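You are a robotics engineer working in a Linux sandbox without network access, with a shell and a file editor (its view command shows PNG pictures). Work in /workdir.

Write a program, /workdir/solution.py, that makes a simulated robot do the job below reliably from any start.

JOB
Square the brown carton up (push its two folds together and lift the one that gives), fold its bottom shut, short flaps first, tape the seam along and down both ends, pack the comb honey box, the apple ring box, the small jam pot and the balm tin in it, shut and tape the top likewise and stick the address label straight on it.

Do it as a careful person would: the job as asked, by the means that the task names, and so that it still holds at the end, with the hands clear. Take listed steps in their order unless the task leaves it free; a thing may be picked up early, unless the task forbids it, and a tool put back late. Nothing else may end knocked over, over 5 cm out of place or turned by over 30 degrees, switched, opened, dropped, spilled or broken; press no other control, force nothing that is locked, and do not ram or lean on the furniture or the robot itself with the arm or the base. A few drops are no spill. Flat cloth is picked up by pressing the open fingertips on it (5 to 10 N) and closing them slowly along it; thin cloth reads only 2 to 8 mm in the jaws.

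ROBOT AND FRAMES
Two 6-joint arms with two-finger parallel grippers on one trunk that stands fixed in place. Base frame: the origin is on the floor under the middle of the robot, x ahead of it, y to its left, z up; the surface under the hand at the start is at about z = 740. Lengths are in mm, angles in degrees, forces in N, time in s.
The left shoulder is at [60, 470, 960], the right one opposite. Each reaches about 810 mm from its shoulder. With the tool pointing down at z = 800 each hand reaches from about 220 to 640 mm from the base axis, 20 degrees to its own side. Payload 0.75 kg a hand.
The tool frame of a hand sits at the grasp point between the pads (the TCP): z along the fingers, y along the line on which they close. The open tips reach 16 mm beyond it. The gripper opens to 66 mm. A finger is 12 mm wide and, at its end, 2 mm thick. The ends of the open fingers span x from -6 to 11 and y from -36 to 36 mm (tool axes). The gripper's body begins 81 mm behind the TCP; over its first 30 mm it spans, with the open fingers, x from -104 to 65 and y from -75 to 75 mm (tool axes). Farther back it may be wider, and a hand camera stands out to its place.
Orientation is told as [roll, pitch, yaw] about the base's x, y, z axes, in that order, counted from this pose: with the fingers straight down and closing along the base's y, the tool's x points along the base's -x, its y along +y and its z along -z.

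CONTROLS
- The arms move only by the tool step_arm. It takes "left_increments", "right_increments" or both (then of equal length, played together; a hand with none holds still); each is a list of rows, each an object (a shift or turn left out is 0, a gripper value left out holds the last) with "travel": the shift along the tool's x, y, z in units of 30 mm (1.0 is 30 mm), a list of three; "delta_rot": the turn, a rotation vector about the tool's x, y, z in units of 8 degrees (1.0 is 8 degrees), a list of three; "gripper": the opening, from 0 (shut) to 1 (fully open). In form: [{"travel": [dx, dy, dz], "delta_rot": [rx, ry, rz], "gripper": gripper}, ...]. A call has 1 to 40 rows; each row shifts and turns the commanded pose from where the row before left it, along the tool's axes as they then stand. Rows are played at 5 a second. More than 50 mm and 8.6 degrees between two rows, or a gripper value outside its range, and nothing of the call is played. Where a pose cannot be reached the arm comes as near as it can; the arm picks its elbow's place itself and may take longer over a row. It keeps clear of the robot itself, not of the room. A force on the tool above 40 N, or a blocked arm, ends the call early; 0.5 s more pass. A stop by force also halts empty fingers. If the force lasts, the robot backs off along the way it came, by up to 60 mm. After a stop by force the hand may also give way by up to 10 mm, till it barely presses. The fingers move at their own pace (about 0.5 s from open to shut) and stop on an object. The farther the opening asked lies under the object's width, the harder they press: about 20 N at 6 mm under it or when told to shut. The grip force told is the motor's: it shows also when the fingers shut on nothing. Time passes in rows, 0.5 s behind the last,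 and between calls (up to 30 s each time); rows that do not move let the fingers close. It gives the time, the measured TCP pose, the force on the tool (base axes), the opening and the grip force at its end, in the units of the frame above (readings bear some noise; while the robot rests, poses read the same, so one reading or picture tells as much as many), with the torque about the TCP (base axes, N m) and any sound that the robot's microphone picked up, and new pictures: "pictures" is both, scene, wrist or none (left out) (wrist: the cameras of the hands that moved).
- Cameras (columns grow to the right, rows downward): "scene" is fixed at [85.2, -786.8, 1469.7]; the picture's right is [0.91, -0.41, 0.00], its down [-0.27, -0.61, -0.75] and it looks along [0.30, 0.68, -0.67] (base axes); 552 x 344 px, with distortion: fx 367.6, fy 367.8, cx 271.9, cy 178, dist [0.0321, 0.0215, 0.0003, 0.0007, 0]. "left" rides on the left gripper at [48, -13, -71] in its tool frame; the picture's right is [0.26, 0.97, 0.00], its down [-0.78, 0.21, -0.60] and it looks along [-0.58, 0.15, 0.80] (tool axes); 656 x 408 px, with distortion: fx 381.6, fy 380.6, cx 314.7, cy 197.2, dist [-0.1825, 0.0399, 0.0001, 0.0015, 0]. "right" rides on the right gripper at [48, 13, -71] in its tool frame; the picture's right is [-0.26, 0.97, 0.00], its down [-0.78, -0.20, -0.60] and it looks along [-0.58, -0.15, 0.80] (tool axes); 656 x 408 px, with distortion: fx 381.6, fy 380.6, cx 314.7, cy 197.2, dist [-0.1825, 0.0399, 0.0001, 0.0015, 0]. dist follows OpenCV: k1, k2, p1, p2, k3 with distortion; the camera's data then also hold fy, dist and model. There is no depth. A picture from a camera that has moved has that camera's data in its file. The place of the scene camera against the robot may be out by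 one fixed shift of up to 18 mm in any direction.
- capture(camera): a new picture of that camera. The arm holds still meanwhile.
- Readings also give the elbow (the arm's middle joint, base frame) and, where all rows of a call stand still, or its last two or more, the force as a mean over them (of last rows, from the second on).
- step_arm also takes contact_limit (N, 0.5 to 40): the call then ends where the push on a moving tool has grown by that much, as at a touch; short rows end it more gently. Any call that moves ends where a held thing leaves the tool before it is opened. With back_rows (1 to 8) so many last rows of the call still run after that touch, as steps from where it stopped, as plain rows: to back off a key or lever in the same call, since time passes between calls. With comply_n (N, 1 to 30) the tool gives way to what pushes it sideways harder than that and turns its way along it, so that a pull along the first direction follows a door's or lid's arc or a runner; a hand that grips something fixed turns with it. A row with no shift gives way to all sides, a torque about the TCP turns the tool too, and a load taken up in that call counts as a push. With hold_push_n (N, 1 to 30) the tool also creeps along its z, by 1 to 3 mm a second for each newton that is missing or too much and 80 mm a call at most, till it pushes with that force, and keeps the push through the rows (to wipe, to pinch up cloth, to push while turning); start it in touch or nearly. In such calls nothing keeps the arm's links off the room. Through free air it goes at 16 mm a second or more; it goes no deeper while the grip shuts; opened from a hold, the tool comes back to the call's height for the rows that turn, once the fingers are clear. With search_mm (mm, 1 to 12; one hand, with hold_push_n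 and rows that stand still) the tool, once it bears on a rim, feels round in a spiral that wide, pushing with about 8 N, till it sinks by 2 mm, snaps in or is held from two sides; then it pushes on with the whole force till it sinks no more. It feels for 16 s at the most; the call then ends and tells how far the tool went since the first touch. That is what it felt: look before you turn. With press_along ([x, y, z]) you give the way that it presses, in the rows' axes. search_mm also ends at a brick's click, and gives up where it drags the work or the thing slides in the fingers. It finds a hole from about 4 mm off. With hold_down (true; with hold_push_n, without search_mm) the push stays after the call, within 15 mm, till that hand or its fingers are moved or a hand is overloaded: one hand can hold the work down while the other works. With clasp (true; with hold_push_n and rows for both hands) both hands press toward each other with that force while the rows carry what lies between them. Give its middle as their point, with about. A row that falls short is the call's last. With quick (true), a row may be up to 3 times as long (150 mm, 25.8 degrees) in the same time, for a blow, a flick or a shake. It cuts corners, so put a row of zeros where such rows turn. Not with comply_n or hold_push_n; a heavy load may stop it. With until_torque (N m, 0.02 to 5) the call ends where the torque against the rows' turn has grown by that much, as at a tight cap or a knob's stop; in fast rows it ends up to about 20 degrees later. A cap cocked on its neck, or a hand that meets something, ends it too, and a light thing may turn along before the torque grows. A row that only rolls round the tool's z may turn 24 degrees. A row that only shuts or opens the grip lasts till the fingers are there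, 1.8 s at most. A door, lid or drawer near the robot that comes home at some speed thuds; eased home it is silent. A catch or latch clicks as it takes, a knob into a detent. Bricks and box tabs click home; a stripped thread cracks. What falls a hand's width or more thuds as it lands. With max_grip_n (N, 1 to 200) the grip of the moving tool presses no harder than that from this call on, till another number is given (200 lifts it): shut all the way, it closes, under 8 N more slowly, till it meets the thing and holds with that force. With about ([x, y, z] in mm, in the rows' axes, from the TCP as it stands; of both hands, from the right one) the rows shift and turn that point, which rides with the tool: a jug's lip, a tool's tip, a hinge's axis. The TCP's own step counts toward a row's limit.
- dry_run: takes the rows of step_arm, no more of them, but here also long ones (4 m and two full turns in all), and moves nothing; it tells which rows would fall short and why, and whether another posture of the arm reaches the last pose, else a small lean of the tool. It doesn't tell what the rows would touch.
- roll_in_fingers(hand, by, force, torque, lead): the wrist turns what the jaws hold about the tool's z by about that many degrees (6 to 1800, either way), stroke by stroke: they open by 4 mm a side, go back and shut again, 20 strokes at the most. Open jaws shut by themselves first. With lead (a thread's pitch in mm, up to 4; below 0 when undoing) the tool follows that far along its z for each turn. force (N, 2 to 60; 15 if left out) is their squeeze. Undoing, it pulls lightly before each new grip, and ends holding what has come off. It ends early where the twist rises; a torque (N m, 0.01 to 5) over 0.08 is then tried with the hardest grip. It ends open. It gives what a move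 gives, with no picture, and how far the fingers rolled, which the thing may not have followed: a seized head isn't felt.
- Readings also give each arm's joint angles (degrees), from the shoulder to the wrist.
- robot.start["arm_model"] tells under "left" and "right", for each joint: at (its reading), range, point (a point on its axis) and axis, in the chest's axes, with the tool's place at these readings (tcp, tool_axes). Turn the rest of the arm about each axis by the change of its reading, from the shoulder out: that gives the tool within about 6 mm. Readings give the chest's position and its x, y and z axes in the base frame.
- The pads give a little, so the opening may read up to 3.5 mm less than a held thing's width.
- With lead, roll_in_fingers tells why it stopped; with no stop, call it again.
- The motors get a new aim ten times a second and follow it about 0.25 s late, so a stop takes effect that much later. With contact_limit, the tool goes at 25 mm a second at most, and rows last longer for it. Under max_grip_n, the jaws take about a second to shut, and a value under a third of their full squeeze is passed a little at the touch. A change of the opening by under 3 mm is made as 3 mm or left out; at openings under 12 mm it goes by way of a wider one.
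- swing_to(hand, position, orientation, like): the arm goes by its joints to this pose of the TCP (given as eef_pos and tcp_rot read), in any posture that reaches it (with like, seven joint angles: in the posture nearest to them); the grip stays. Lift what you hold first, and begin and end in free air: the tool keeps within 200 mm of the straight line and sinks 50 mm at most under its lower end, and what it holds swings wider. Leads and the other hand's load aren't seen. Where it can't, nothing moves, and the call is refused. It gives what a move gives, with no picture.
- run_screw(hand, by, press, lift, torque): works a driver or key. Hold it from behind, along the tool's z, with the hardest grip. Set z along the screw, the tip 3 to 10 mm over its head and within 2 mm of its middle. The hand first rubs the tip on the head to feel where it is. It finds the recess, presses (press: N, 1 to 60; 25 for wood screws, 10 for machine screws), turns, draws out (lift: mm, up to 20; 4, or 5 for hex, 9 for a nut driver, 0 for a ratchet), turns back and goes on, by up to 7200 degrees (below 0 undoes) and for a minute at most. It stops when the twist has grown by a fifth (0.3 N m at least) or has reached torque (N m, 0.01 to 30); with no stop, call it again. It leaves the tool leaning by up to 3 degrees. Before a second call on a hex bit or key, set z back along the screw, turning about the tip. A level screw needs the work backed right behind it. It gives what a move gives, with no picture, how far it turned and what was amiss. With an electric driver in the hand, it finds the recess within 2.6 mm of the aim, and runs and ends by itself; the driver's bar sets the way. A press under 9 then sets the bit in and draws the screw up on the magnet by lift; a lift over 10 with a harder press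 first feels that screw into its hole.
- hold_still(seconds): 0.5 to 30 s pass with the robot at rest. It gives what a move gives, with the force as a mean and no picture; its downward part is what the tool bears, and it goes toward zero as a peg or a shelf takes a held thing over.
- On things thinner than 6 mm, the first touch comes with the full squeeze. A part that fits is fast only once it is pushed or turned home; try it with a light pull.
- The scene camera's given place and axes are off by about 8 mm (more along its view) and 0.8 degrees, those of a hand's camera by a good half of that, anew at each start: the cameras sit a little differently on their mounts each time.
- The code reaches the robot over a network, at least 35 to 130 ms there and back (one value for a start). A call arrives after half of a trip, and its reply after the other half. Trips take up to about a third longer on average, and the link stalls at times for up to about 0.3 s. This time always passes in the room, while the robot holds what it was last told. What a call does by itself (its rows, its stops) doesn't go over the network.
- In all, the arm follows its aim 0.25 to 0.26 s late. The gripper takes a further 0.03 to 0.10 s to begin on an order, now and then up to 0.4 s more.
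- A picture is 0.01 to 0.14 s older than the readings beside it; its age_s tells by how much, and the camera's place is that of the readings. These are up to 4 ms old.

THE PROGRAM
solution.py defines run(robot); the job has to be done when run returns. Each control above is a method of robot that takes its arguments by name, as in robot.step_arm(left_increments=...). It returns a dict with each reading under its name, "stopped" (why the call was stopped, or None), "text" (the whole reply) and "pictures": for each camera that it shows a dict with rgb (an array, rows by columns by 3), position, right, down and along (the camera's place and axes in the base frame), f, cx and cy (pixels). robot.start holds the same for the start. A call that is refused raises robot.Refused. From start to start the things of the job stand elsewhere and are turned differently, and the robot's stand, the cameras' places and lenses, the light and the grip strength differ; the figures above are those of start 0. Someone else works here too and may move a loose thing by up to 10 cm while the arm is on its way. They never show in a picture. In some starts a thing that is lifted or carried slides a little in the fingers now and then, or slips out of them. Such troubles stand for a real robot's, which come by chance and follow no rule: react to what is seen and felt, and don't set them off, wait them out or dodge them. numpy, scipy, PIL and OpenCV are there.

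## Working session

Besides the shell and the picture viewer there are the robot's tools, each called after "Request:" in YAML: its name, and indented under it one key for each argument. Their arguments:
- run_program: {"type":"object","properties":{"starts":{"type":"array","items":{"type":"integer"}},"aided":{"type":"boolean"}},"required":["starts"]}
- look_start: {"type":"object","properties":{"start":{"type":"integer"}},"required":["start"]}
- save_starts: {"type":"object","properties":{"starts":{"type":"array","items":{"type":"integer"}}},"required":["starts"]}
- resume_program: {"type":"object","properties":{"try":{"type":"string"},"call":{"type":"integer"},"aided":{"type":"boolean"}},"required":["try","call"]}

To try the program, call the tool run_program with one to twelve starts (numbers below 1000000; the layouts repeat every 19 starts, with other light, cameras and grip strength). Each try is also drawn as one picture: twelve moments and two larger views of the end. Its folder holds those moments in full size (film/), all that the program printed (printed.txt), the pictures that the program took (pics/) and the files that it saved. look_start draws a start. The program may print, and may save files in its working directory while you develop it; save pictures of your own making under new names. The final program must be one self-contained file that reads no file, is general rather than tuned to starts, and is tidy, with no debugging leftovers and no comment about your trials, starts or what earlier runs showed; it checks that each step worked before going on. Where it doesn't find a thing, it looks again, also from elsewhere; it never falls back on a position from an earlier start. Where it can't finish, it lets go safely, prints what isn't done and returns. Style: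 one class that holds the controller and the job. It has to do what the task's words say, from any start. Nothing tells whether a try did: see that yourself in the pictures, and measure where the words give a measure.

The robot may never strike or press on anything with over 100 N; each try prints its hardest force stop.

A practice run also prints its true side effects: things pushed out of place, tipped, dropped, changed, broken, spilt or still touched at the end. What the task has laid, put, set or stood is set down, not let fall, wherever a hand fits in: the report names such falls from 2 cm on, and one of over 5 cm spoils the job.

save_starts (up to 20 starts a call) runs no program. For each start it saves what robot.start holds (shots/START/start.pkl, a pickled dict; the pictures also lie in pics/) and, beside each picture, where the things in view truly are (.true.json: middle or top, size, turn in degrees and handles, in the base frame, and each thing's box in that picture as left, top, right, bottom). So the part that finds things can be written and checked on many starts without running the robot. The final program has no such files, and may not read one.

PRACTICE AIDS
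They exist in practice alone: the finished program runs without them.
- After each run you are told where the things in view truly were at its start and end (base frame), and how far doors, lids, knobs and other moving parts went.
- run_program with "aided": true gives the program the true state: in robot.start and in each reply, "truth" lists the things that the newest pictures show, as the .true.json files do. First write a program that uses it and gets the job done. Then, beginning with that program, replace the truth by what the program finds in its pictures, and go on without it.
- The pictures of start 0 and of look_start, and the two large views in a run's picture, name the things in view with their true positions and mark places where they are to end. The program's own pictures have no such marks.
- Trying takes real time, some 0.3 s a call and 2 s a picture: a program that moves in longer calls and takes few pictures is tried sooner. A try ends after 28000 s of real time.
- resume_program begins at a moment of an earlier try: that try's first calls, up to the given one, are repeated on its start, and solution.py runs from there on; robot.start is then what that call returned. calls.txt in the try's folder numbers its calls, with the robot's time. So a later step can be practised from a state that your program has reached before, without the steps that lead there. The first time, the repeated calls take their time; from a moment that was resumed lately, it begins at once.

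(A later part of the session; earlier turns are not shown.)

```bash
cd /workdir; cat src/f_open.py src/g_stand.py src/h_flaps.py
```

```text
    # ---------------------------------------------------------------- opening the flat carton

    def open_carton(self, left_shift, left_spin, right_shift, right_spin):
        """Push the two folds together, the left one held down, and lift the right one over in an arc.

        The folds only give when the fingertips' edges bear on the creases themselves, so the table's height is felt first.
        """
        along, across = self.carton.axes.T[:2]
        (x, y, _), first = self.carton.middle - along * WIDTH / 2 * cos(self.carton.square), self.carton.square
        table = [TABLE, TABLE]

        def at(side, out, up, slant=1.):
            shift, spin = (left_shift, left_spin) if side > 0 else (right_shift, right_spin)
            lean, opening = 5 + slant * (14.5 + abs(spin) / 4), 0 if spin else 30 - abs(shift) / 2
            axes = frame(along * side * sin(lean) - Z * cos(lean), x=along * side) @ turn(Z, spin)
            return tip(vec(x, y, table[side < 0] + up) + out * along + shift * across, axes, opening, (8, -2 * np.sign(spin), 17))

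        def arc(angle, gap=0):
            early = max(0, 1 - angle / 60)
            return (at(1, 3 * early - 119 - gap, 0),
                    at(-1, 120 + WIDTH * cos(angle) - 11 * early + gap, WIDTH * sin(angle) + 5 * early - 4, early))

        for hand, pose in zip(HANDS, (at(1, -134, 90), at(-1, 302, 90))):
            self.travel(hand, *pose)
        if not self.rehearsal and self.carton_moved():
            return
        self.move(at(1, -134, 28), at(-1, 302, 28), rest=1)
        self.settle(*HANDS)
        self.move(at(1, -134, 13), at(-1, 302, 13), speed=30, rest=1)
        table = [min(felt, TABLE + 2.5) for felt in self.feel_down(*HANDS)]
        self.move(at(1, -129, 2), arc(first, 22)[1], speed=30, rest=1)
        self.settle('right', tolerance=.7)
        if self.move(*arc(first), speed=20, rest=1) and self.move_both([arc(first + angle) for angle in (4, 10, 16, 23, 30)], speed=25):
            self.move_both([arc(angle) for angle in (45, 60, 75, 90, 100) if angle > first + 35], speed=40, rest=3)
        else:
            self.move_both([arc(first, 6), arc(first, 14)], speed=40)
        self.move((self.goal_pose('left')[0] + 30 * Z - 22 * along, None), (self.goal_pose('right')[0] + 50 * Z + 15 * along, None), speed=40)
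        self.move((self.goal_pose('left')[0] + 130 * Z - 40 * along, None), (self.goal_pose('right')[0] + 60 * Z + 30 * along, None))
        if not self.rehearsal:
            shapes = [self.lying(x, y, self.carton_yaw(), square) for square in (65, 30, 2)]
            self.note_carton(shapes[0])
            self.locate(*HANDS, or_else=shapes[1:])

    def opening_room(self, choices):
        """The least room to open the flat carton where it lies and to stand it up. Its flaps must not reach under the robot's stand."""
        flat = self.carton
        room = np.array(self.things['carton'])[..., 0].min() - STAND_EDGE - 4
        room = min(room, self.best_style(self.open_carton, *choices)[0])
        self.note_carton(self.lying(*(flat.middle + (40 - WIDTH / 2) * flat.axes[:, 0])[:2], self.carton_yaw(), 60))
        room = min(room, self.plan_stand_up()[0] + 4)
        self.note_carton(flat)
        return room

    def make_room_to_open(self):
        """Slide the flat carton to where it opens more freely; dragged by an end, it trails after the hand. False if that doesn't help."""
        old, least = self.carton, min(8, self.clearance('carton') - 1)

        def slide(out, shift, share=1.):
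            spot, spin = old.middle + out * old.axes[:, 0], np.sign(out) * np.degrees(shift @ old.axes[:, 1] / 300)
            turned = turn(Z, share * spin)
            self.note_carton(self.shape(spot + share * shift + turned @ (old.middle - spot), turned @ old.axes, old.square, old.flaps))
            return spot + 7.5 * Z, shift, spin

        def rating(way, choices):
            for share in (1, .3, .65, 1):
                slide(*way, share)
                if self.clearance('carton') < least or self.on_table(self.carton.middle) < 70:
                    return -np.inf
            return min(12, self.opening_room(choices)) - np.linalg.norm(way[1]) / 30 - 1.5 * way[1].any()

        ways = [(out, vec(x, y, 0)) for out in (0, -160, 160) for x in range(-60, 121, 15) for y in range(-90, 91, 30)]
        ways = [(0, np.zeros(3))] + sorted(ways, key=lambda way: -rating(way, ((0, -30), (0, 20), [0], [0])))[:8]
        for way in itertools.takewhile(lambda way: way[1].any(), sorted(ways, key=lambda way: -rating(way, OPENING_STYLES))):
            moves, new = slide(*way), self.carton
            self.note_carton(old)
            if self.drag('carton', *moves):
                self.note_carton(new)
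                self.locate(*HANDS, or_else=[old])
                return True
        self.note_carton(old)
        return False

    def open_up(self):
        """True once the carton stays well open."""
        def cramped(wanted):
            return self.carton.square < 10 and self.opening_room(OPENING_STYLES) < wanted

        for _ in range(3):
            if cramped(6) and not self.make_room_to_open() and cramped(2):
                self.slide_gun(self.gun_place())
        self.perform(self.open_carton, *OPENING_STYLES)
        return self.carton.square > 45

    # ---------------------------------------------------------------- standing the carton up

    def deck(self, position, axes, opening=None):
        """A pose from the standing carton's frame: x to its right, y to its back, z up from the upper long creases."""
        turned = np.column_stack([self.carton.axes[:, 0], self.carton.axes[:, 2], Z])
        return self.carton.middle + 51 * Z + turned @ position, turned @ axes, opening

    def plan_stand_up(self):
        """The roomiest way to stand the lying carton on its far end by its upper near flap: room, poses and the carton after it."""
        middle, axes, square = self.carton.middle, self.carton.axes, self.carton.square
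        standing = turn(Z, WORK_YAW) @ turn(X, -90)
        slant = 85 * vec(cos(square), 0, sin(square))
        pinch = vec(0, -112, slant[2] + 2)
        foot = 53 if self.carton.flaps[1].min() > 80 else 136
        corners = np.vstack([block((-120, 120), (-136, foot), [0]) + side * (slant + 3 * Z) for side in (-1, 1)])
        end = vec(*WORK_PLACE, TABLE + foot) + standing @ (85 * Z - slant)

        def way(pitch, swing):
            grasp, tilted = frame(turn(Z, swing) @ Y, x=turn(Z, swing) @ X), axes @ turn(X, -pitch)
            poses = [(middle + axes @ pinch + 11 * Z - back * (tilted @ grasp)[:, 2], tilted @ grasp, OPEN) for back in (60, 0)]
            for share in np.linspace(0, 1, 7):
                turned, centre = blend(tilted, standing, share), middle + (end - middle) * share
                centre[2] = TABLE + 25 * np.sqrt(share) - (corners @ turned.T)[:, 2].min()
                poses.append((centre + turned @ pinch, turned @ grasp, 0))
            return poses + [(end + standing @ pinch - 2 * Z, standing @ grasp, 0)]

        best = -np.inf, None
        for swing, pitch in itertools.product((0, 15, -15, 30, -30, -38, -45), (8, 15, 22, 27)):
            if best[0] < 10:
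                poses = way(pitch, swing)
                best = max(best, (self.leeway(None, poses, ['carton']) - max(0, pitch - 22), poses), key=lambda option: option[0])
        return *best, self.changed(middle=end, axes=standing)

    def stand_up(self):
        """Stand the lying carton up, and keep hold of its flap."""
        room, poses, standing = self.plan_stand_up()
        if room < -12:
            raise RuntimeError('there is no room to stand the carton up')
        self.park('left')
        self.travel('right', *poses[0])
        self.move(right=poses[1], speed=70)
        self.move(right=[(*poses[1][:2], 30), (*poses[2][:2], 16)], speed=60)
        self.grip('right', 0)
        self.move(right=poses[3:-1], speed=90, spin=25)
        self.move(right=poses[-1], speed=35, rest=2)
        self.note_carton(standing)

    def take_by_flap(self, side, tilt):
        """Pinch the standing carton's far or near flap from above."""
        def at(up):
            slant = vec(cos(self.carton.square), sin(self.carton.square), 0)
            return self.deck(side * 87 * slant + (61 + up) * Z, frame(-Z, x=X) @ turn(Y, tilt), OPEN)

        self.travel('right', *at(70))
        self.move(right=at(0), speed=70)
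        self.grip('right', 0)

    def hold_upright(self, sides):
        """True if the carton stands and the right hand holds it by a long flap on one of these sides."""
        before = self.carton
        if before.axes[2, 2] > .5:
            self.stand_up()
        else:
            self.perform(self.take_by_flap, sides, (0, 15, -15, 30, -30))
        if self.opening('right') > 1:
            return True
        self.release_flap(before, self.shape(np.r_[WORK_PLACE, before.middle[2]], before.axes, before.square, before.flaps))
        return False

    def release_flap(self, *or_else):
        self.grip('right', 40)
        position, axes = self.goal_pose('right')
        self.move(right=max(((position + 65 * Z + along * self.carton.axes[:, 0], axes) for along in (0, 30, 60, 90)),
                            key=lambda pose: min(8, self.leeway(right=pose, touch=['carton']))), speed=70)
        self.locate(*HANDS, or_else=or_else)

    def square_up(self):
        """While the right hand holds the back, push the front past square so that it springs back to square."""
        first = self.carton.square
        middle = self.carton.middle + 85 * self.carton.axes @ vec(cos(first), 0, sin(first) - 1)

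        def push(square, off=0):
            return tip(middle + self.carton.axes @ vec(-124 - 150 * cos(square) - off, -14, 85 - 150 * sin(square)), pointing(-90, 25), 0)

        self.travel('left', *push(first - 8, 25))
        self.move([push(square) for square in (80, 95, 110, 125)], speed=70, rest=5)
        self.move([push(square) for square in (110, 95, 88)] + [push(88, 30)], speed=60)
        self.shift('left', vec(0, 60, 60))
        self.note_carton(self.changed(middle=middle, square=90))

    def misplaced(self, slack):
        """How many times the slack, in mm and thirds of a degree, the standing carton is off its work place."""
        return max(np.linalg.norm(self.carton.middle[:2] - WORK_PLACE), 3 * abs(self.carton_yaw() - WORK_YAW)) / slack

    def straighten(self, *slacks):
        """Slide the carton, which the right hand holds by a flap, till it is within the slack of its work place."""
        for slack in slacks:
            self.locate('left')
            if self.misplaced(slack) < 1:
                break
            carton, (position, axes) = self.carton, self.goal_pose('right')
            middle, turned = vec(*WORK_PLACE, carton.middle[2]), turn(Z, WORK_YAW - self.carton_yaw())
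            self.move(right=(middle + turned @ (position - carton.middle), turned @ axes), speed=30, spin=10, rest=2)
            self.note_carton(self.changed(middle=middle, axes=turned @ carton.axes))

    def set_upright(self):
        """True once the open carton stands square on its work place."""
        lying, skewed = self.carton.axes[2, 2] > .5, self.carton.square < 78
        if lying or skewed or self.misplaced(17) > 1:
            if not self.hold_upright([1] if skewed else (-1, 1)):
                return False
            if skewed and not lying:
                self.straighten(45)
            if skewed:
                self.square_up()
            self.straighten(7, 11)
            self.release_flap()
        return self.carton.square >= 78 and self.misplaced(17) <= 1

    # ---------------------------------------------------------------- shutting the flaps

    @staticmethod
    def on_flap(heading, angle, out, along=0.):
        """A spot on the outside of the upper flap that folds toward heading, out from its crease, in the deck's frame."""
        reach, height = (87, 0) if heading % 180 else (122, -4)
        return turn(Z, heading) @ vec(out * sin(angle) - 2 * cos(angle) - reach, along, out * cos(angle) + 2 * sin(angle) + height)

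    def crease_short_flaps(self, left_skew, right_skew):
        """Fold both short flaps in by pressing on their edges, which hardly shoves the carton."""
        def both(angle, press):
            slope, overlap = (np.interp(angle, (20, 40, 55, 70, 100), row) for row in ((-16, 0, 15, 25, 33), (26, 24, 22, 20, 18)))
            return [self.deck(*ski(self.on_flap(heading, angle, FLAP, askew) - press * Z, turn(Z, heading) @ turn(Y, slope) @ Z, heading + askew, 40, overlap))
                    for heading, askew in ((0, left_skew), (180, right_skew))]

        for hand, pose in zip(HANDS, both(0, -35)):
            self.travel(hand, *pose)
        self.move(*both(0, -6))
        self.move_both([both(angle, press) for angle, press in ((0, 7), (8, 9), (16, 9), (25, 9), (40, 9), (55, 8), (70, 7), (82, 6), (94, 6))], speed=45)
        self.move_both([both(angle, -4) for angle in (80, 65, 50)] + [both(50, -70)], speed=90)
        self.note_carton(self.with_flaps(0, 47, 0, 47))

    def shut_flaps(self, left_skew, right_skew):
        """Hold both short flaps down, lever the front flap over them, fold the back flap, and keep the left hand on the seam."""
        def left(spot, press, pitch, opening=0, roll=0, skew=left_skew):
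            return self.deck(*tip(spot - press * Z, pointing(skew, pitch, roll), opening, (8, 0, 17)))

        def corner(heading, angle, press, aside=0):
            roll = np.interp(angle, (16, 40, 55), (20, 8, 0))
            spot = self.on_flap(heading + 90, angle, FLAP, 117) - turn(Z, heading) @ vec(0, aside, press)
            return self.deck(*ski(spot, turn(Z, heading) @ turn(X, roll) @ turn(Y, -5) @ Z, heading + (right_skew if heading else left_skew), 0, 58))

        def lever(spot, press, pitch=68, opening=OPEN):
            return self.deck(*tip(spot - press * Z, pointing(-90, pitch, 90), opening, (3, -opening / 2 - 1, 17)))

        def shorts(angle, press):
            return (left(self.on_flap(0, angle, np.interp(angle, (50, 90), (48, 31)), 30), press, 31, skew=max(left_skew, -12)),
                    lever(self.on_flap(180, angle, 62, 68), press))

        for hand, pose in zip(HANDS, shorts(45, -75)):
            self.travel(hand, *pose)
        self.move(*shorts(45, -5), speed=90)
        self.move_both([shorts(angle, press) for angle, press in ((60, 2), (75, 6), (90, 10))], speed=50)
        self.move(right=[lever(vec(60, -out, -2), 9, 68, opening) for out, opening in ((76, 56), (83, 46), (85, 38))], speed=25)
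        self.move(right=[lever(vec(60, -85, -2), 9, pitch, opening) for pitch, opening in ((65, 30), (61, 22), (56, 14))], speed=25, spin=12)
        self.move(right=lever(vec(60, -85, -2), 9, 38, 14), spin=15)
        self.move([left(vec(-88, 30, 0), -75, 25, skew=max(left_skew, -12)), corner(0, 44, -25)], speed=90)
        self.move([corner(0, 44, -3), corner(0, 44, 12)], speed=40)
        self.move(right=[lever(vec(60, -out, up), 0, pitch, 44) for out, up, pitch in ((70, 0, 40), (35, 22, 50), (-5, 55, 62), (-20, 95, 76))], speed=70)
        self.move([corner(0, 60, 14), corner(0, 75, 14), corner(0, 90, 14, 14)], speed=50)
        self.move(left(vec(-100, -50, 2), 22, 26, 0, 15), speed=50)
        self.note_carton(self.with_flaps(90, 90, 0, 90))
        self.travel('right', *corner(180, 0, -35))
        self.move(right=corner(180, 0, -6))
        self.move(right=[corner(180, angle, 15) for angle in (0, 8, 16, 25, 35, 45)], speed=45)
        self.move(right=[corner(180, 60, 13), corner(180, 75, 11), corner(180, 90, 10, 6)], speed=45)
        self.move([left(vec(-90, -14, 2), 12, 30, 0, 22), left(vec(-80, 0, 2), 14, 30, 28, 22), left(vec(-80, 0, 2), 32, 30, 28)], speed=40)
        self.shift('right', 90 * Z)
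        self.shift('left', 90 * Z, speed=70)
        self.note_carton(self.with_flaps(*SPRUNG))

    def fold_flaps(self):
        """True once the long flaps lie over the short ones. They spring half open again till they are taped."""
        self.insist(self.set_upright)
        if self.carton.flaps[0, 1::2].min() < 30:
            self.perform(self.crease_short_flaps, LEFT_SKEWS, RIGHT_SKEWS)
            self.locate(*HANDS)
        self.perform(self.shut_flaps, LEFT_SKEWS, RIGHT_SKEWS)
        self.locate(*HANDS, or_else=[self.with_flaps(front, 55, back, 55) for front, back in ((0, 0), (50, 0))])
        return self.carton.flaps[0].min() > 35
```

```bash
cd /workdir; cat src/i_tape.py; cat dev/t97.py; cat dev/t91.py
```

```text
    # ---------------------------------------------------------------- taping

    def gun_grasp(self, place, up, opening, axes=GUN_GRIP[1]):
        """The pose that takes the lying gun by its handle; by default so slanted that the gun's weight rests the handle on the hand."""
        return vec(*place[:2], TABLE + 29 + up) + turn(Z, place[2]) @ GUN_GRIP[0], turn(Z, place[2]) @ axes, opening

    def gun_room(self, place):
        """How well a place suits the gun between the seams: clear of the carton's work place, and easy to take it from."""
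        own = self.things.pop('tape gun')
        corners = np.column_stack([np.vstack(self.solids('tape gun', place)), np.zeros(24)])
        room = min(self.leeway(right=[self.gun_grasp(place, up, 50) for up in (110, 50, -5)]), self.gap(corners, self.obstacles()) - 10,
                   (-560 - place[1]) / 2, self.on_table(place) - 70)
        self.things['tape gun'] = own
        return room

    def grip_gun(self, axes):
        """True if the right hand has closed on the gun's handle."""
        self.travel('right', *self.gun_grasp(self.places['tape gun'], 90, 50, axes))
        if not self.still_there('tape gun', 'right'):
            return False
        place = self.places['tape gun']
        self.move(right=self.gun_grasp(place, 50, 50, axes), rest=1)
        self.settle('right')
        self.move(right=self.gun_grasp(place, 0, 50, axes), speed=60)
        self.grip('right', 0)
        if not 17 < self.opening('right') < 28:
            self.release_gun(place, axes)
            return False
        self.gun_home = place if self.gun_home is None else self.gun_home
        return True

    def release_gun(self, place, axes):
        self.move(right=self.gun_grasp(place, 0, 30, axes), speed=10)
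        self.grip('right', 50)
        self.move(right=self.gun_grasp(place, 90, 50, axes), speed=80)
        self.note('tape gun', place)

    def slide_gun(self, place):
        """Slide the gun over the table to a place. True once it lies there."""
        if np.abs(self.places['tape gun'] - place).max() > 12 and self.grip_gun(TOOL_DOWN):
            self.move(right=self.gun_grasp(place, 1, 0, TOOL_DOWN), speed=45, spin=10, rest=1)
            self.release_gun(place, TOOL_DOWN)
            self.search('tape gun')
        return np.abs(self.places['tape gun'] - place).max() <= 12

    def gun_place(self):
        """A near place that suits the gun and, while the carton is flat, is out of the way of the hand that opens it."""
        hand = np.array([(*(self.carton.middle + out * self.carton.axes[:, 0] + up * Z), 30) for out, up in ((235, 30), (285, 70), (335, 85))])

        def rating(place):
            in_the_way = np.clip(12 - self.gap(hand, self.boxes(self.solids('tape gun', place))), 0, 30) / 3 * (self.carton.square < 10)
            room = self.gun_room(place)
            return min(room, 16, 5 * room - 24) - in_the_way - np.linalg.norm(place - self.places['tape gun']) / 50

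        return max((vec(*place) for place in itertools.product(range(380, 481, 25), range(-610, -686, -25), (5, 15))), key=rating)

    def lay_gun_ready(self):
        """True once the gun lies where it suits."""
        if self.gun_room(self.places['tape gun']) < 7:
            self.slide_gun(self.gun_place())
        return self.gun_room(self.places['tape gun']) > 3

    def turn_gun_over(self, slant, flip, yaw):
        """Take the fallen gun by its handle's end. Tip it off its edge; or else let it hang and lay it down on its other face."""
        fallen, laid = self.places['tape gun'], vec(*TURNING_PLACE, yaw)

        def at(place, ahead, up, slant, opening=0, roll=0):
            axes = turn(Z, place[2]) @ turn(X, roll) @ turn(Y, -slant) @ TOOL_DOWN @ turn(Z, flip + 180 * (place is laid))
            return vec(*place[:2], TABLE + 22 + up) + turn(Z, place[2]) @ vec(ahead - 130, -17, 0), axes, opening

        self.travel('right', *at(fallen, 0, 170, slant, OPEN))
        self.things.pop('tape gun')
        self.move(right=at(fallen, 0, 45, slant, OPEN), rest=1)
        self.settle('right')
        self.move(right=at(fallen, 0, 0, slant, OPEN), speed=60)
        self.grip('right', 0)
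        if not self.rehearsal and not 17 < self.opening('right') < 25:
            tipped = max((at(fallen, 0, 25, slant, 0, roll) for roll in (40, -40)), key=lambda pose: self.leeway(right=pose))
            self.move(right=tipped, speed=40, spin=20)
            self.grip('right', OPEN)
            self.shift('right', 80 * Z - 60 * tipped[1][:, 2], speed=60)
            return
        hanging, over = at(fallen, 60, 330, 0), at(laid, 275, 330, 0)
        self.move(right=[at(fallen, 20, 150, slant), ((hanging[0] + over[0]) / 2, hanging[1])], speed=80)
        self.load['right'] = GUN_HANGING
        self.travel('right', *over)
        self.load['right'] = []
        self.move(right=[at(laid, 275, 290, 30)] + [at(laid, 275 * (1 - cos(rise)), 255 * sin(rise), 30) for rise in range(80, -1, -20)], speed=60, rest=1)
        self.grip('right', OPEN)
        self.move(right=at(laid, 0, 110, 30, OPEN), speed=80)
        self.places['tape gun'] = laid

    def recover_gun(self):
        """Find the gun after a fall. True if it lies hub side up; otherwise it is turned over."""
        shots = self.search('tape gun', look='gun handle')
        for heading in (180, 90, -90):
            score, place = self.sight('tape gun', shots, self.places['tape gun'])
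            if score > .72:
                break
            shots += self.view_from_above(place, heading)
        if score > .62:
            self.note('tape gun', place)
        else:
            self.search('tape gun', shots, 'gun handle')
            self.perform(self.turn_gun_over, (20, 0, 35, -20), (0, 180), (80, 60, 100, 40))
        return score > .62

    def take_gun(self):
        """True if the right hand has lifted the gun."""
        self.search('tape gun')
        if self.gun_room(self.places['tape gun']) < 1:
            self.lay_gun_ready()
        if not self.grip_gun(GUN_GRIP[1]):
            return False
        self.things.pop('tape gun')
        self.in_hand = GUN_GRIP
        self.load['right'] = [(*(vec(*ball[:3]) - GUN_GRIP[0]) @ GUN_GRIP[1], ball[3]) for ball in GUN_BALLS]
        self.move(right=self.gun_grasp(self.places['tape gun'], 110, 0), speed=80)
        return self.keeps('right', 'tape gun')

    def roller(self, along, up, lean, across=0):
        """The pose that holds the gun upright over the seam, with its handle leaning to the left and its roller at this spot."""
        axes, grip = turn(Y, -lean) @ frame(-Y, x=-Z), self.in_hand or GUN_GRIP
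        return self.deck(vec(along, across, up) + axes @ (grip[0] - ROLLER), axes @ grip[1], 0)

    def tape_on_anything(self, shot):
        warm = self.tones(shot).warm
        return warm > .37, warm < .33, 200 * warm

    def fit_gun(self, shots):
        """How the hand holds the gun, going by the outline of its tape; None if that isn't seen."""
        position, axes = self.pose('right')

        def grip(numbers):
            return self.in_hand[0] + numbers[:3], turn(numbers[3:], 1) @ self.in_hand[1]

        def build(numbers):
            return [position + (solid - grip(numbers)[0]) @ grip(numbers)[1] @ axes.T for solid in GUN_TAPE]

        numbers, agree, in_view = self.fit(shots, build, np.zeros(6), (5, 3, 5, 1.5, 3, 1.5), self.tape_on_anything, (36, 24, 14, 8, 5, 3), 5.)
        return grip(numbers) if agree > max(20, .3 * in_view) else None

    def aim_gun(self):
        """Hold the gun over the seam, and see both how the carton stands and how the gun hangs. True if that has worked."""
        if not self.in_hand and not self.take_gun():
            return False
        self.travel('right', *self.roller(60, 100, 15), rest=2)
        if not self.keeps('right', 'tape gun'):
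            return False
        shots = []
        for elevation in (34, 20, 50):
            shots += self.view('left', self.deck(vec(40, 0, 80), Z)[0], self.carton_yaw() + 180, elevation, 380) + self.look('scene')
            grip = self.recognise(shots, .45, [self.with_flaps(*flaps) for flaps in (SPRUNG, SHUT)]) and self.fit_gun(shots)
            if grip:
                self.in_hand = grip
                return True
        self.put_gun_down()
        self.locate(*HANDS)
        return False

    def put_gun_down(self):
        place = self.places['tape gun']
        self.park('left')
        self.travel('right', *self.gun_grasp(place, 90, 0))
        if self.keeps('right', 'tape gun'):
            self.move(right=self.gun_grasp(place, 25, 0), rest=1)
            self.settle('right')
            self.move(right=self.gun_grasp(place, -5, 0), speed=30)
            self.in_hand, self.load['right'] = None, []
            self.release_gun(place, GUN_GRIP[1])

    def hold_seam(self, skew):
        """Press both long flaps shut with the left hand, a finger on each."""
        def at(press):
            return self.deck(*tip(vec(-80, 0, 2 - press), pointing(skew, 30), 50, (8, 0, 17)))

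        self.travel('left', *at(-80))
        self.move(at(-55))
        self.move(at(32), speed=45)
        self.note_carton(self.with_flaps(*SHUT))

    def roll(self, *spots, **options):
        """Take the roller through spots. Gives what is heard: a rip for each stretch of tape that runs off, a snap where it parts."""
        self.sounds = []
        self.move(right=[self.roller(*spot) for spot in spots], **options)
        return self.sounds

    def start_tape(self, lean):
        """Roll the tape up the right wall and along the seam as far as the left hand. True if it is heard to run off.

        A weak grip lets the gun give way, so the roller is pressed deeper till the tape takes.
        """
        self.travel('right', *self.roller(165, 45, lean + 12))
        self.roll((152, -31, lean), rest=1)
        self.settle('right')
        for give in (0, 8, 16):
            if 'rip' in self.roll((110 - give, -31, lean), (112 - give, -6, lean), (110 - give, -33, lean), speed=30):
                break
        self.roll((113 - give, -6, lean), speed=30)
        heard = self.roll((140, -2, lean + 1), (138, 18, lean + 4), (124, 26, lean + 5), (110, 22, lean + 5),
                          (110, 3, lean, PRESS_SWAY), (0, 3, 10, PRESS_SWAY), speed=40)
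        self.shift('left', 60 * Z)
        if self.rehearsal or len(heard) > 1 and 'snap' not in heard:
            return True
        self.roll((10, 60, 15), (60, 150, 15), speed=60)
        self.shift('left', 60 * Z)
        self.note_carton(self.with_flaps(*SPRUNG))
        return False

    def holds(self):
        """The roomiest poses in which the left hand can press on the far long flap while the gun goes by.

        The jaws stay about level, since a fingertip that lies on its side digs into the card.
        """
        poses = [self.deck(*tip(vec(along, 68, 2), pointing(heading, pitch, flip + roll), 0, (3 + 5 * cos(flip), 0, 17))) for along in (-70, -45, -20, 5)
                 for heading in range(-70, 1, 10) for pitch in (20, 28, 36, 45) for flip in (0, 180) for roll in (0, -25, 25)]
        guns = [self.roller(*spot) for spot in ((-60, 2, 10), (-147, -4, 12), (-112, -27, 12), (-146, -2, 32), (-114, -40, 40))]
        return sorted(poses, key=lambda pose: -self.leeway([(pose[0] + up * Z, *pose[1:]) for up in (35, -24)], guns, ['carton']))[:10]

    def end_tape(self, hold):
        """With the left hand pressing the carton down, roll on and down the left wall till the blade lands on the edge and cuts.

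        Tilting the gun over its blade presses the roller on the wall and takes it farther down.
        """
        self.travel('left', hold[0] + 35 * Z, *hold[1:])
        self.shift('left', -66 * Z, speed=40)
        self.roll((-60, 3, 10, PRESS_SWAY), (-138, 3, 10, PRESS_SWAY / 2), (-147, 2, 12), (-147, -4, 12, 5), speed=40)
        for spot in ((-111, -4, 12, 5), (-112, -27, 12, -2), (-108, -33, 24, -3)):
            self.roll(spot, speed=30, spin=15)
        self.roll((-108, -39, 34, -3), (-112, -41, 40, -2), speed=30, spin=15)
        for lean in (40, 35, 30):
            if self.roll((-114, -9, lean, 3), (-114, -40, lean), speed=30, spin=15)[-1:] == ['snap']:
                break
        self.roll((-128, -8, 34), (-146, -2, 32), (-140, 30, 28), (-110, 110, 15), speed=60)
        self.roll((60, 130, 22))
        self.shift('left', 80 * Z - 25 * hold[1][:, 2], speed=50)

    def tape_signs(self, shots):
        """How much more orange, or in glare more pink, than the card beside it each stretch of the tape looks at best; nan if unseen."""
        stretches = [(vec(along, 0, 2), Z) for along in range(-110, 111, 20)]
        stretches += [(vec(124 * side, 0, up), side * X) for side in (-1, 1) for up in (-10, -27)]
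        signs = np.full(len(stretches), np.nan)
        for shot, (index, (spot, normal)) in itertools.product(shots, enumerate(stretches)):
            points = np.array([[self.deck(spot + side * across * Y, normal)[0] for across in (7, 10, 13, 36, 39, 42)] for side in (-1, 1)])
            pixels = self.project(shot, points)
            if unit(shot.eye - points[0, 0]) @ self.deck(spot, normal)[1] > .4 and self.sample(shot.seen, pixels).min() > .99:
                tone = self.tones(shot, pixels)
                signs[index] = np.fmax(signs[index], max(hue[:, :3].mean() - hue[:, 3:].mean() for hue in (tone.warm, -4 * tone.green)))
        return signs

    def shove(self, heading, pitch):
        """Push the carton a little to the right by its left wall."""
        def at(out):
            return self.deck(*tip(vec(-124 - out, 0, -75), pointing(heading, pitch), 0))

        self.travel('left', *at(25))
        self.move([at(-26), at(25)], speed=30)
        self.note_carton(self.changed(middle=self.carton.middle + 22 * self.carton.axes[:, 0]))

    def bring_ends_in_reach(self):
        """Move the carton if folding has left it where the gun can't get round one of its ends."""
        if self.carton_yaw() > WORK_YAW + 5:
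            self.turn_carton_to(WORK_YAW)
        stretched = inverse('right', *self.roller(-147, 2, 34)[:2])
        if stretched is None or stretched[2] < 36:
            self.perform(self.shove, (0, -20, 20), (30, 45, 60, 75))
            self.locate(*HANDS)

    def run_tape(self):
        """True if the gun has laid its tape from end to end."""
        self.insist(self.aim_gun)
        self.perform(self.hold_seam, LEFT_SKEWS)
        if not self.perform(self.start_tape, (12, 16, 8, 4)):
            return False
        self.perform(self.end_tape, self.holds())
        self.put_gun_down()
        return True

    def bare_stretches(self):
        """Look at the seam and at both end walls. Gives, for each stretch that should be taped, whether it is seen to be bare."""
        shots = self.locate(*HANDS, or_else=[self.with_flaps(*SPRUNG)])
        for hand, side in zip(HANDS, (-1, 1)):
            shots += self.view(hand, self.deck(vec(124 * side, 0, -20), Z)[0], self.carton_yaw() + 90 - 90 * side, 25, 300)
        return (self.tape_signs(shots) < [.035] * 12 + [.08] * 4) | (self.carton.flaps[0].min() < 75)

    def close_end(self):
        """Shut the upper end of the standing carton and tape it."""
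        self.insist(self.fold_flaps)
        bare = True
        for _ in range(3):
            self.bring_ends_in_reach()
            self.insist(self.run_tape)
            bare = bare & self.bare_stretches()
            if not bare.any():
                return
        if bare[:-4].any():
            raise RuntimeError('the tape does not stick')
        print('The tape may not reach down both ends.')
from lib import *
import os
for d in sorted(glob.glob('/workdir/runs/0[78]*_start*')):
    if not os.path.exists(d + '/log.pkl'): continue
    D = pickle.load(open(d + '/log.pkl', 'rb')); m = [k for k in D['marks'] if k.startswith('lay_down')]
    if not m: continue
    n = pickle.loads(D['marks'][m[-1]])['_n']; L = [x for x in D['log'] if n - 4 <= x['n'] <= n and 'left_ft_force' in x['rep']]
    o = d[-12:]
    for x in L[:4]:
        r = x['rep']; a, b = vec(*r['left_eef_pos']), vec(*r['right_eef_pos']); u = unit(a - b)
        o += f" | {np.linalg.norm(a - b):.0f} {np.linalg.norm(r['left_ft_force']):.0f},{np.linalg.norm(r['right_ft_force']):.0f} u{vec(*r['left_ft_force']) @ u:.0f},{-vec(*r['right_ft_force']) @ u:.0f}" + ' STOP' * bool(r.get('stopped'))
    print(o)
# wall views of unaided runs: python3 t91.py glob [all]
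from lib import *
import os, json
ims = []
for d in sorted(glob.glob('/workdir/runs/' + sys.argv[1])):
    P = sorted((int(f[:-4].split('_')[0]), f[:-4].split('_')[1]) for f in os.listdir(d + '/pics') if f.endswith('png')); V = []
    for (n, a), (m, b) in zip(P, P[1:]):
        if a == 'left' and b == 'right' and m == n + 1:
            J = [json.load(open(f'{d}/pics/{k:03d}_{c}.json')) for k, c in ((n, a), (m, b))]
            if all(abs(j['along'][2] + .42) < .13 for j in J) and J[0]['along'][1] < -.7 and J[1]['along'][1] > .7: V.append((n, J[0]['position'][2] > 985))
    print(d[-8:], V)
    if len(sys.argv) < 3: V = [[v for v in V if v[1] == b][-1] for b in (True, False) if any(v[1] == b for v in V)]
    for n, _ in V:
        for k, c in ((n, 'left'), (n + 1, 'right')):
            im = cv2.imread(f'{d}/pics/{k:03d}_{c}.png')[..., ::-1]; j = json.load(open(f'{d}/pics/{k:03d}_{c}.json'))
            up = np.degrees(np.arctan2(-j['right'][2], j['down'][2])); M = cv2.getRotationMatrix2D((315, 170), 180 + up if 0 else np.degrees(np.arctan2(j['right'][2], -j['down'][2])), 1); M[:, 2] += (160 - 315, 120 - 170)
            im = cv2.warpAffine(np.ascontiguousarray(im), M, (320, 240)); cv2.putText(im, f'{d[-3:]} {k} {c[0]}', (5, 18), 0, .6, (255, 255, 0), 2); ims.append(im)
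save(tile(ims, 4))
```

```bash
cd /workdir/dev; python3 t97.py | tail -50; rm -f ../v/m.png v/m.png; python3 t91.py "081_start149" all; ls -la v/m.png ../v/m.png 2>/dev/null; cat ../runs/081_start149/printed.txt
```

```text
/070_start42 | 295 7,10 u6,4 | 276 32,27 u31,26 | 272 19,12 u18,9 | 272 16,10 u15,7
/070_start52 | 301 7,5 u5,-1 | 283 33,26 u31,24 | 283 21,12 u20,9 | 283 20,11 u18,8
/070_start59 | 304 7,4 u7,-1 | 287 36,29 u35,27 | 284 18,10 u16,8 | 284 22,11 u19,9
/070_start60 | 308 8,8 u-6,-2 | 297 35,29 u34,27 | 295 23,13 u22,13 | 295 25,15 u23,13
/070_start68 | 298 8,11 u7,2 | 283 36,30 u35,28 | 279 18,12 u17,7 | 278 20,14 u17,10
/070_start69 | 306 10,10 u-8,4 | 290 39,29 u38,28 | 285 21,14 u20,10 | 285 21,14 u20,10
/070_start71 | 301 7,11 u2,5 | 283 31,26 u30,22 | 283 17,9 u15,6 | 283 19,9 u16,6
/070_start72 | 292 9,12 u8,4 | 275 36,30 u35,27 | 273 19,12 u17,8 | 274 23,17 u20,14
/070_start73 | 287 9,10 u-7,4 | 266 30,24 u30,22 | 264 17,11 u16,8 | 264 17,12 u16,9
/070_start74 | 304 10,9 u-8,3 | 288 38,31 u37,29 | 287 21,15 u19,11 | 287 25,13 u23,10
073_start114 | 305 12,9 u-9,3 | 290 39,31 u38,29 | 292 21,15 u19,13 | 292 23,13 u20,11
073_start119 | 301 9,11 u-6,6 | 284 39,29 u38,29 | 282 20,12 u18,7 | 281 19,12 u18,8
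073_start132 | 292 8,11 u7,5 | 271 29,24 u28,22 | 270 19,10 u17,6 | 270 17,9 u16,6
079_start133 | 305 11,10 u-8,4 | 290 38,30 u37,28 | 291 21,14 u20,10 | 291 22,13 u20,11
079_start136 | 310 11,9 u-8,3 | 297 40,32 u39,31 | 295 24,16 u23,14 | 295 26,19 u24,16
079_start137 | 294 9,6 u-8,1 | 276 34,27 u33,25 | 272 20,12 u19,9 | 273 23,14 u20,10
079_start138 | 301 6,9 u5,4 | 284 35,29 u34,28 | 281 21,13 u20,9 | 280 22,13 u20,9
079_start139 | 318 5,10 u4,5 | 318 6,4 u6,-3 | 278 18,11 u17,4 | 278 20,11 u18,6
079_start141 | 289 9,7 u-6,3 | 269 33,27 u32,24 | 270 18,11 u16,7 | 270 20,12 u17,9
079_start142 | 297 6,6 u1,-1 | 281 39,30 u38,28 | 281 23,14 u22,11 | 281 24,14 u22,11
079_start143 | 302 10,6 u-6,2 | 284 35,26 u34,24 | 284 21,13 u19,9 | 284 23,11 u20,8
079_start144 | 298 10,10 u-8,2 | 282 37,29 u36,28 | 279 22,15 u20,12 | 279 23,15 u21,12
080_start136 | 310 11,9 u-8,5 | 296 40,33 u38,32 | 295 22,15 u20,12 | 295 26,16 u23,14
080_start138 | 302 4,10 u-0,4 | 283 35,30 u34,28 | 282 17,11 u16,5 | 281 17,10 u15,5
080_start139 | 314 1,5 u1,-3 | 287 33,27 u31,26 | 278 21,12 u20,10 | 278 21,11 u20,8
080_start141 | 287 10,9 u-8,3 | 269 34,28 u33,26 | 269 23,14 u21,13 | 270 18,12 u16,8
080_start144 | 298 7,9 u6,3 | 283 37,30 u36,29 | 279 23,14 u21,11 | 279 20,14 u18,10
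/080_start42 | 294 10,9 u-7,3 | 276 36,29 u35,27 | 272 16,11 u15,6 | 272 18,12 u15,9
/080_start74 | 306 11,8 u-8,3 | 288 35,30 u34,28 | 287 23,13 u21,10 | 287 19,11 u17,8
start149 [(199, True), (250, True), (306, True)]
-rw-r--r-- 1 agent agent 628470 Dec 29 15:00 ../v/m.png
The tape may not reach down both ends.
Stopped: there is no room to lay label. Not done: label carton
```

View /workdir/v/m.png

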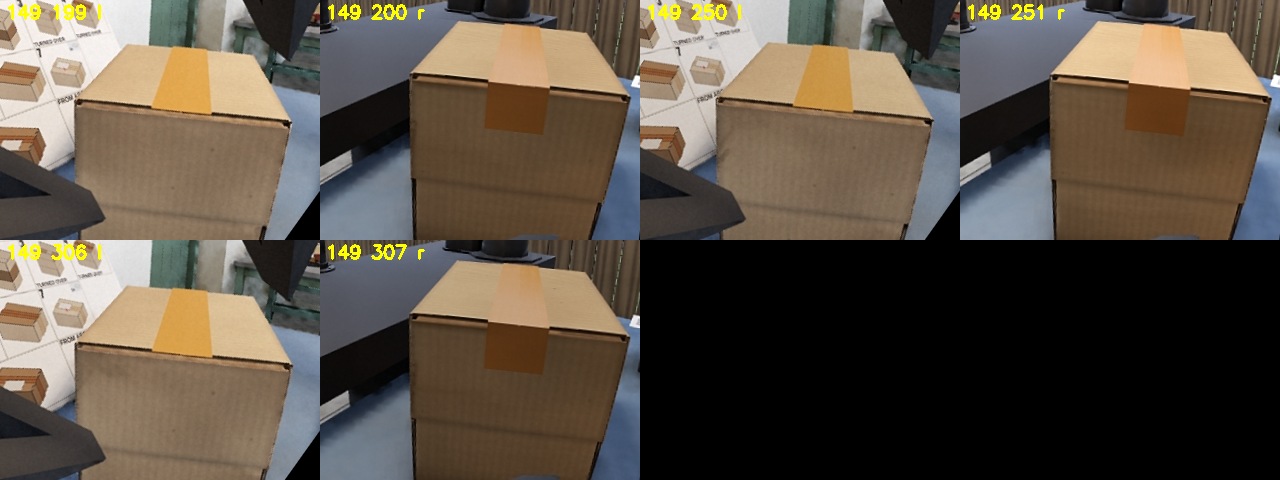

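```bash
cd /workdir/runs/081_start149; ls; ls pics | grep png | tr '\n' ' '; grep -n "swing_to" calls.txt | head -40
```

```text
calls.txt
film
film.png
pics
printed.txt
solution.py
000_left.png 000_right.png 000_scene.png 003_left.png 003_right.png 004_left.png 004_right.png 004_scene.png 005_left.png 005_right.png 007_left.png 007_right.png 008_left.png 008_right.png 010_left.png 010_right.png 012_left.png 012_right.png 013_left.png 013_right.png 013_scene.png 014_left.png 014_right.png 016_left.png 016_right.png 017_left.png 017_right.png 018_left.png 018_right.png 040_left.png 041_right.png 043_scene.png 047_left.png 047_right.png 047_scene.png 071_left.png 072_right.png 074_scene.png 089_left.png 090_right.png 090_scene.png 092_left.png 093_right.png 093_scene.png 097_left.png 098_right.png 099_scene.png 103_left.png 104_right.png 104_scene.png 106_left.png 107_right.png 107_scene.png 110_left.png 111_right.png 112_scene.png 119_left.png 120_right.png 121_scene.png 143_left.png 145_right.png 146_scene.png 147_right.png 149_right.png 158_left.png 159_scene.png 196_left.png 197_right.png 198_scene.png 199_left.png 200_right.png 201_right.png 203_right.png 211_left.png 212_scene.png 247_left.png 248_right.png 249_scene.png 250_left.png 251_right.png 252_right.png 254_right.png 263_left.png 264_scene.png 303_left.png 304_right.png 305_scene.png 306_left.png 307_right.png 310_left.png 311_right.png 312_scene.png 324_left.png 325_right.png 326_scene.png 334_left.png 335_right.png 335_scene.png 338_left.png 339_right.png 340_scene.png 357_right.png 359_left.png 363_right.png 368_right.png 383_left.png 385_left.png 389_left.png 393_left.png 404_right.png 406_right.png 421_left.png 425_left.png 436_right.png 442_right.png 457_left.png 462_left.png 474_right.png 479_right.png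 491_left.png 492_right.png 493_scene.png 499_left.png 500_right.png 501_scene.png 521_left.png 522_right.png 523_scene.png 524_right.png 526_right.png 534_left.png 535_scene.png 569_left.png 570_right.png 571_scene.png 572_left.png 573_right.png 575_left.png 577_left.png 577_scene.png 1:1 0.8 s swing_to
2:2 1.6 s swing_to
```

```bash
cd /workdir/runs/081_start149; sed -n 140,200p calls.txt | tr '\n' ';'; echo; ls film; cat pics/158_left.json | head -40; cat ../../dev/mon.py; cat ../../dev/e51.py; cat ../../dev/e49.py
```

```text
140 408.2 s step_arm;141 411.6 s step_arm;142 413.7 s step_arm;143 420.4 s step_arm;144 422.0 s step_arm;145 429.2 s step_arm;146 432.0 s step_arm;147 437.4 s step_arm;148 439.7 s step_arm;149 441.7 s step_arm;150 444.2 s step_arm;151 447.6 s step_arm;152 451.1 s step_arm;153 454.8 s step_arm;154 458.4 s step_arm;155 463.5 s step_arm;156 465.6 s step_arm;157 468.6 s step_arm;158 472.7 s step_arm;159 481.3 s step_arm;160 483.1 s step_arm;161 484.4 s step_arm;162 485.6 s step_arm;163 487.6 s step_arm;164 489.3 s step_arm;165 491.1 s step_arm;166 493.4 s step_arm;167 498.1 s step_arm;168 503.7 s step_arm;169 503.9 s capture;170 508.7 s step_arm;171 512.5 s step_arm;172 517.7 s step_arm;173 523.1 s step_arm;174 524.0 s step_arm;175 527.6 s step_arm;176 528.8 s step_arm;177 530.9 s step_arm;178 532.7 s step_arm;179 535.2 s step_arm;180 543.7 s step_arm;181 546.9 s step_arm;182 547.0 s capture;183 551.7 s step_arm;184 553.0 s step_arm;185 556.0 s step_arm;186 557.9 s step_arm;187 559.8 s step_arm;188 561.0 s step_arm;189 565.5 s step_arm;190 568.9 s step_arm;191 571.0 s step_arm;192 577.7 s step_arm;193 579.3 s step_arm;194 586.4 s step_arm;195 589.3 s step_arm;196 594.7 s step_arm;197 597.0 s step_arm;198 599.0 s step_arm;199 601.5 s step_arm;200 604.9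 s step_arm;
00_0s.png
01_84s.png
02_133s.png
03_246s.png
04_353s.png
05_504s.png
06_659s.png
07_784s.png
08_924s.png
09_1218s.png
10_1400s.png
11_1555s.png
{"position": [264.8, 52.9, 1213.3], "right": [-0.1526, 0.5509, -0.8205], "down": [0.8871, 0.4422, 0.132], "along": [0.4355, -0.7079, -0.5561], "f": 381.6, "cx": 314.7, "cy": 197.2, "fy": 380.6, "dist": [-0.1825, 0.0399, 0.0001, 0.0015, 0], "model": "radial", "age_s": 0.02}def tape_signs(s, shots):
    r = np.ones(16) if fake() else CartonJob.tape_signs(s, shots); print('  tape', ' '.join('-' if np.isnan(x) else f'{100 * x:.0f}' for x in r)); return r
def label_on_carton(s, shots):
    r = (1, 0) if fake() else CartonJob.label_on_carton(s, shots); t = s.T.get('address label'); m, R = tcarton(s)[:2]
    print('  label', np.round(r, 2), 'true', t and ((s.true(t['centre']) - m) @ R).round(), t and wrap(t['yaw'] + s.gyaw - np.degrees(np.arctan2(R[1, 0], R[0, 0])), 90), t and t['tilt']); return r
def still_there(s, name, hand):
    if fake(): return True
    r = CartonJob.still_there(s, name, hand)
    if not r: print(f'  #{s.robot.n} not there:', name)
    return r
def gun_in_hand(s):
    if fake(): return
    s.look('scene', 'right'); t = s.T['red tape gun']; p, R = s.pose('right'); G = R @ GUN_GRIP[1].T
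    print('  gun in hand', (GUN_GRIP[0] + (s.true(t['centre']) - p) @ G).round(), (GUN_GRIP[0] + (s.true(t['handles'][0]) - p) @ G).round(), 'g', s.opening('right'), 'old' * (t['_n'] != s.robot.n))
def take_gun(s):
    r = CartonJob.take_gun(s)
    if r: gun_in_hand(s)
    return r
def put_gun_down(s): gun_in_hand(s); CartonJob.put_gun_down(s)
def deckof(s):
    m, R = tcarton(s)[:2]; u = R[:, 0]; return m + 51 * Z, np.column_stack([u, np.cross(Z, u), Z])
def truegun(s):
    from scipy.optimize import least_squares
    t = s.T['red tape gun']; c = s.true(t['centre']); h = s.true(t['handles'][0]); tp, tR = s.pose('right'); G0 = tR @ s.in_hand[1].T
    def f(r):
        G = turn(r, 1) @ G0
        return np.r_[c + G @ vec(-94, -17, 0) - h, 1.5 * (np.degrees(np.arccos(np.clip(G[2, 2], -1, 1))) - t['tilt']), .1 * r]
    return c, turn(least_squares(f, np.zeros(3)).x, 1) @ G0
def aim_gun(s):
    if fake(): s.fit_gun = lambda shots: GUN_GRIP
    s.fits = []; r = CartonJob.aim_gun(s)
    if fake(): del s.fit_gun
    elif r and 'red tape gun' in s.T:
        c, G = truegun(s); o, D = deckof(s); p, R = s.pose('right'); o2, D2 = s.deck(0 * Z, np.eye(3))[:2]
        print(f'  #{s.robot.n} aim', (s.in_hand[0] - GUN_GRIP[0]).round(), turn_vector(s.in_hand[1] @ GUN_GRIP[1].T).round(), 'seen', ((p + R @ ((ROLLER - s.in_hand[0]) @ s.in_hand[1]) - o2) @ D2).round(), 'true', ((c + G @ ROLLER - o) @ D).round(), s.carton.flaps[0].round())
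    else: print(f'  #{s.robot.n} aim', r, s.fits)
    return r
def stand_up(s):
    CartonJob.stand_up(s); print(f'  #{s.robot.n} stood g', s.opening('right'))
def roll(s, *spots, **k):
    if s.rehearsal: return CartonJob.roll(s, *spots, **k)
    r = CartonJob.roll(s, *spots, **k)
    if fake(): return ['rip'] * 3 + ['snap'] * (spots[-1][0] < -100)
    (p, R), (p0, R0) = s.pose('right'), s.goal_pose('right'); a = (ROLLER - s.in_hand[0]) @ s.in_hand[1]
    s.lags = getattr(s, 'lags', '') + ' ' + ','.join(f'{x:.0f}' for x in (p + R @ a - p0 - R0 @ a) @ s.deck(Z, np.eye(3))[1]) + ''.join(x[0] for x in r).replace('s', 'S')
    if spots[-1][1] >= 130: print('  lags', s.lags); s.lags = ''
    return r
def stow(s, name, *a):
    r = CartonJob.stow(s, name, *a)
    if not fake(): s.look('scene', 'right'); t = s.T[name]; m, R = tcarton(s)[:2]; print(f'  #{s.robot.n} stowed', name, r, ((s.true(t['centre']) - m) @ R).round(), 'tilt', t['tilt'])
    return r
def drag(s, name, spot, shift, spin=0, **k): r = CartonJob.drag(s, name, spot, shift, spin, **k); print(f'  #{s.robot.n} drag', name, spot.round(), shift.round(), round(spin), r, 'from', s.carton.middle[:2].round(), round(s.carton_yaw())); return r
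def carry(s, name, plan): print(f'  #{s.robot.n} carry', name, round(plan[0]), plan[1:]); return CartonJob.carry(s, name, plan)
def keeps(s, hand, name):
    if name == 'tape gun' and not fake() and s.T['red tape gun']['_n'] == s.robot.n and s.pose('right')[0][2] < 900:
        t = s.T['red tape gun']; p, R = s.pose('right'); G = R @ GUN_GRIP[1].T; print('  keeps', *[(GUN_GRIP[0] + (s.true(x) - p) @ G).round() for x in (t['centre'], t['handles'][0])])
    r = CartonJob.keeps(s, hand, name)
    if not r: print(f'  #{s.robot.n} LOST', name)
    return r
for f in (keeps, aim_gun, stand_up, tape_signs, label_on_carton, still_there, take_gun, put_gun_down, roll, stow, drag, carry): setattr(Dev, f.__name__, f)
def marked(*names):
    for n in names:
        def f(s, *a, _n=n, _f=getattr(Dev, n), **k):
            r = _f(s, *a, **k)
            if not s.rehearsal: s.mark(next(_n + x for x in ('', '2', '3', '4', '5', '6', '7', '8', '9', 'x') if _n + x not in s.marks or x == 'x'))
            return r
        f.__name__ = n; setattr(Dev, n, f)
def setup(s, crutch=True):
    s.show = ''; s.quiet = True; s.crutch = crutch; marked('lay_gun_ready', 'open_up', 'set_upright', 'fold_flaps', 'aim_gun', 'run_tape', 'lay_down', 'pack_good', 'take_label')
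if fake():
    def grip(s, h, o, **k):
        f = traceback.extract_stack()[-2].name
        return CartonJob.grip(s, h, {'grip_gun': 22, 'pick': 50}.get(f, o) if o == 0 else o, **k)
    Dev.grip = grip; Dev.has = Dev.keeps = lambda *a: True
    Dev.opening = lambda s, h: max(2.5, CartonJob.opening(s, h))
    Dev.feel_down = lambda s, *h: [TABLE] * len(h)
base_roll = Dev.roll
def roll2(s, *spots, **k):
    r = base_roll(s, *spots, **k)
    if not s.rehearsal and not fake() and spots[-1][0] <= 0 and spots[-1][1] < 10 and 'red tape gun' in s.T:
        c, G = truegun(s); o, D = deckof(s); g = (G.T @ D)[0]
        s.trail = getattr(s, 'trail', '') + ' ' + ','.join(f'{x:.0f}' for x in (c + G @ ROLLER - o) @ D) + f'l{np.degrees(np.arctan2(g[0], -g[2])):.0f}' + ''.join(x[0] for x in r).replace('s', 'S')
    if not s.rehearsal and spots[-1][1] >= 130 and getattr(s, 'trail', ''): print('  trail', s.trail); s.trail = ''
    return r
roll2.__name__ = 'roll'; Dev.roll = roll2
def exp(s):
    setup(s, False); steps(s); s.let_go()
def exp(s):
    setup(s, False); steps(s, last='shut_and_tape_bottom')
```

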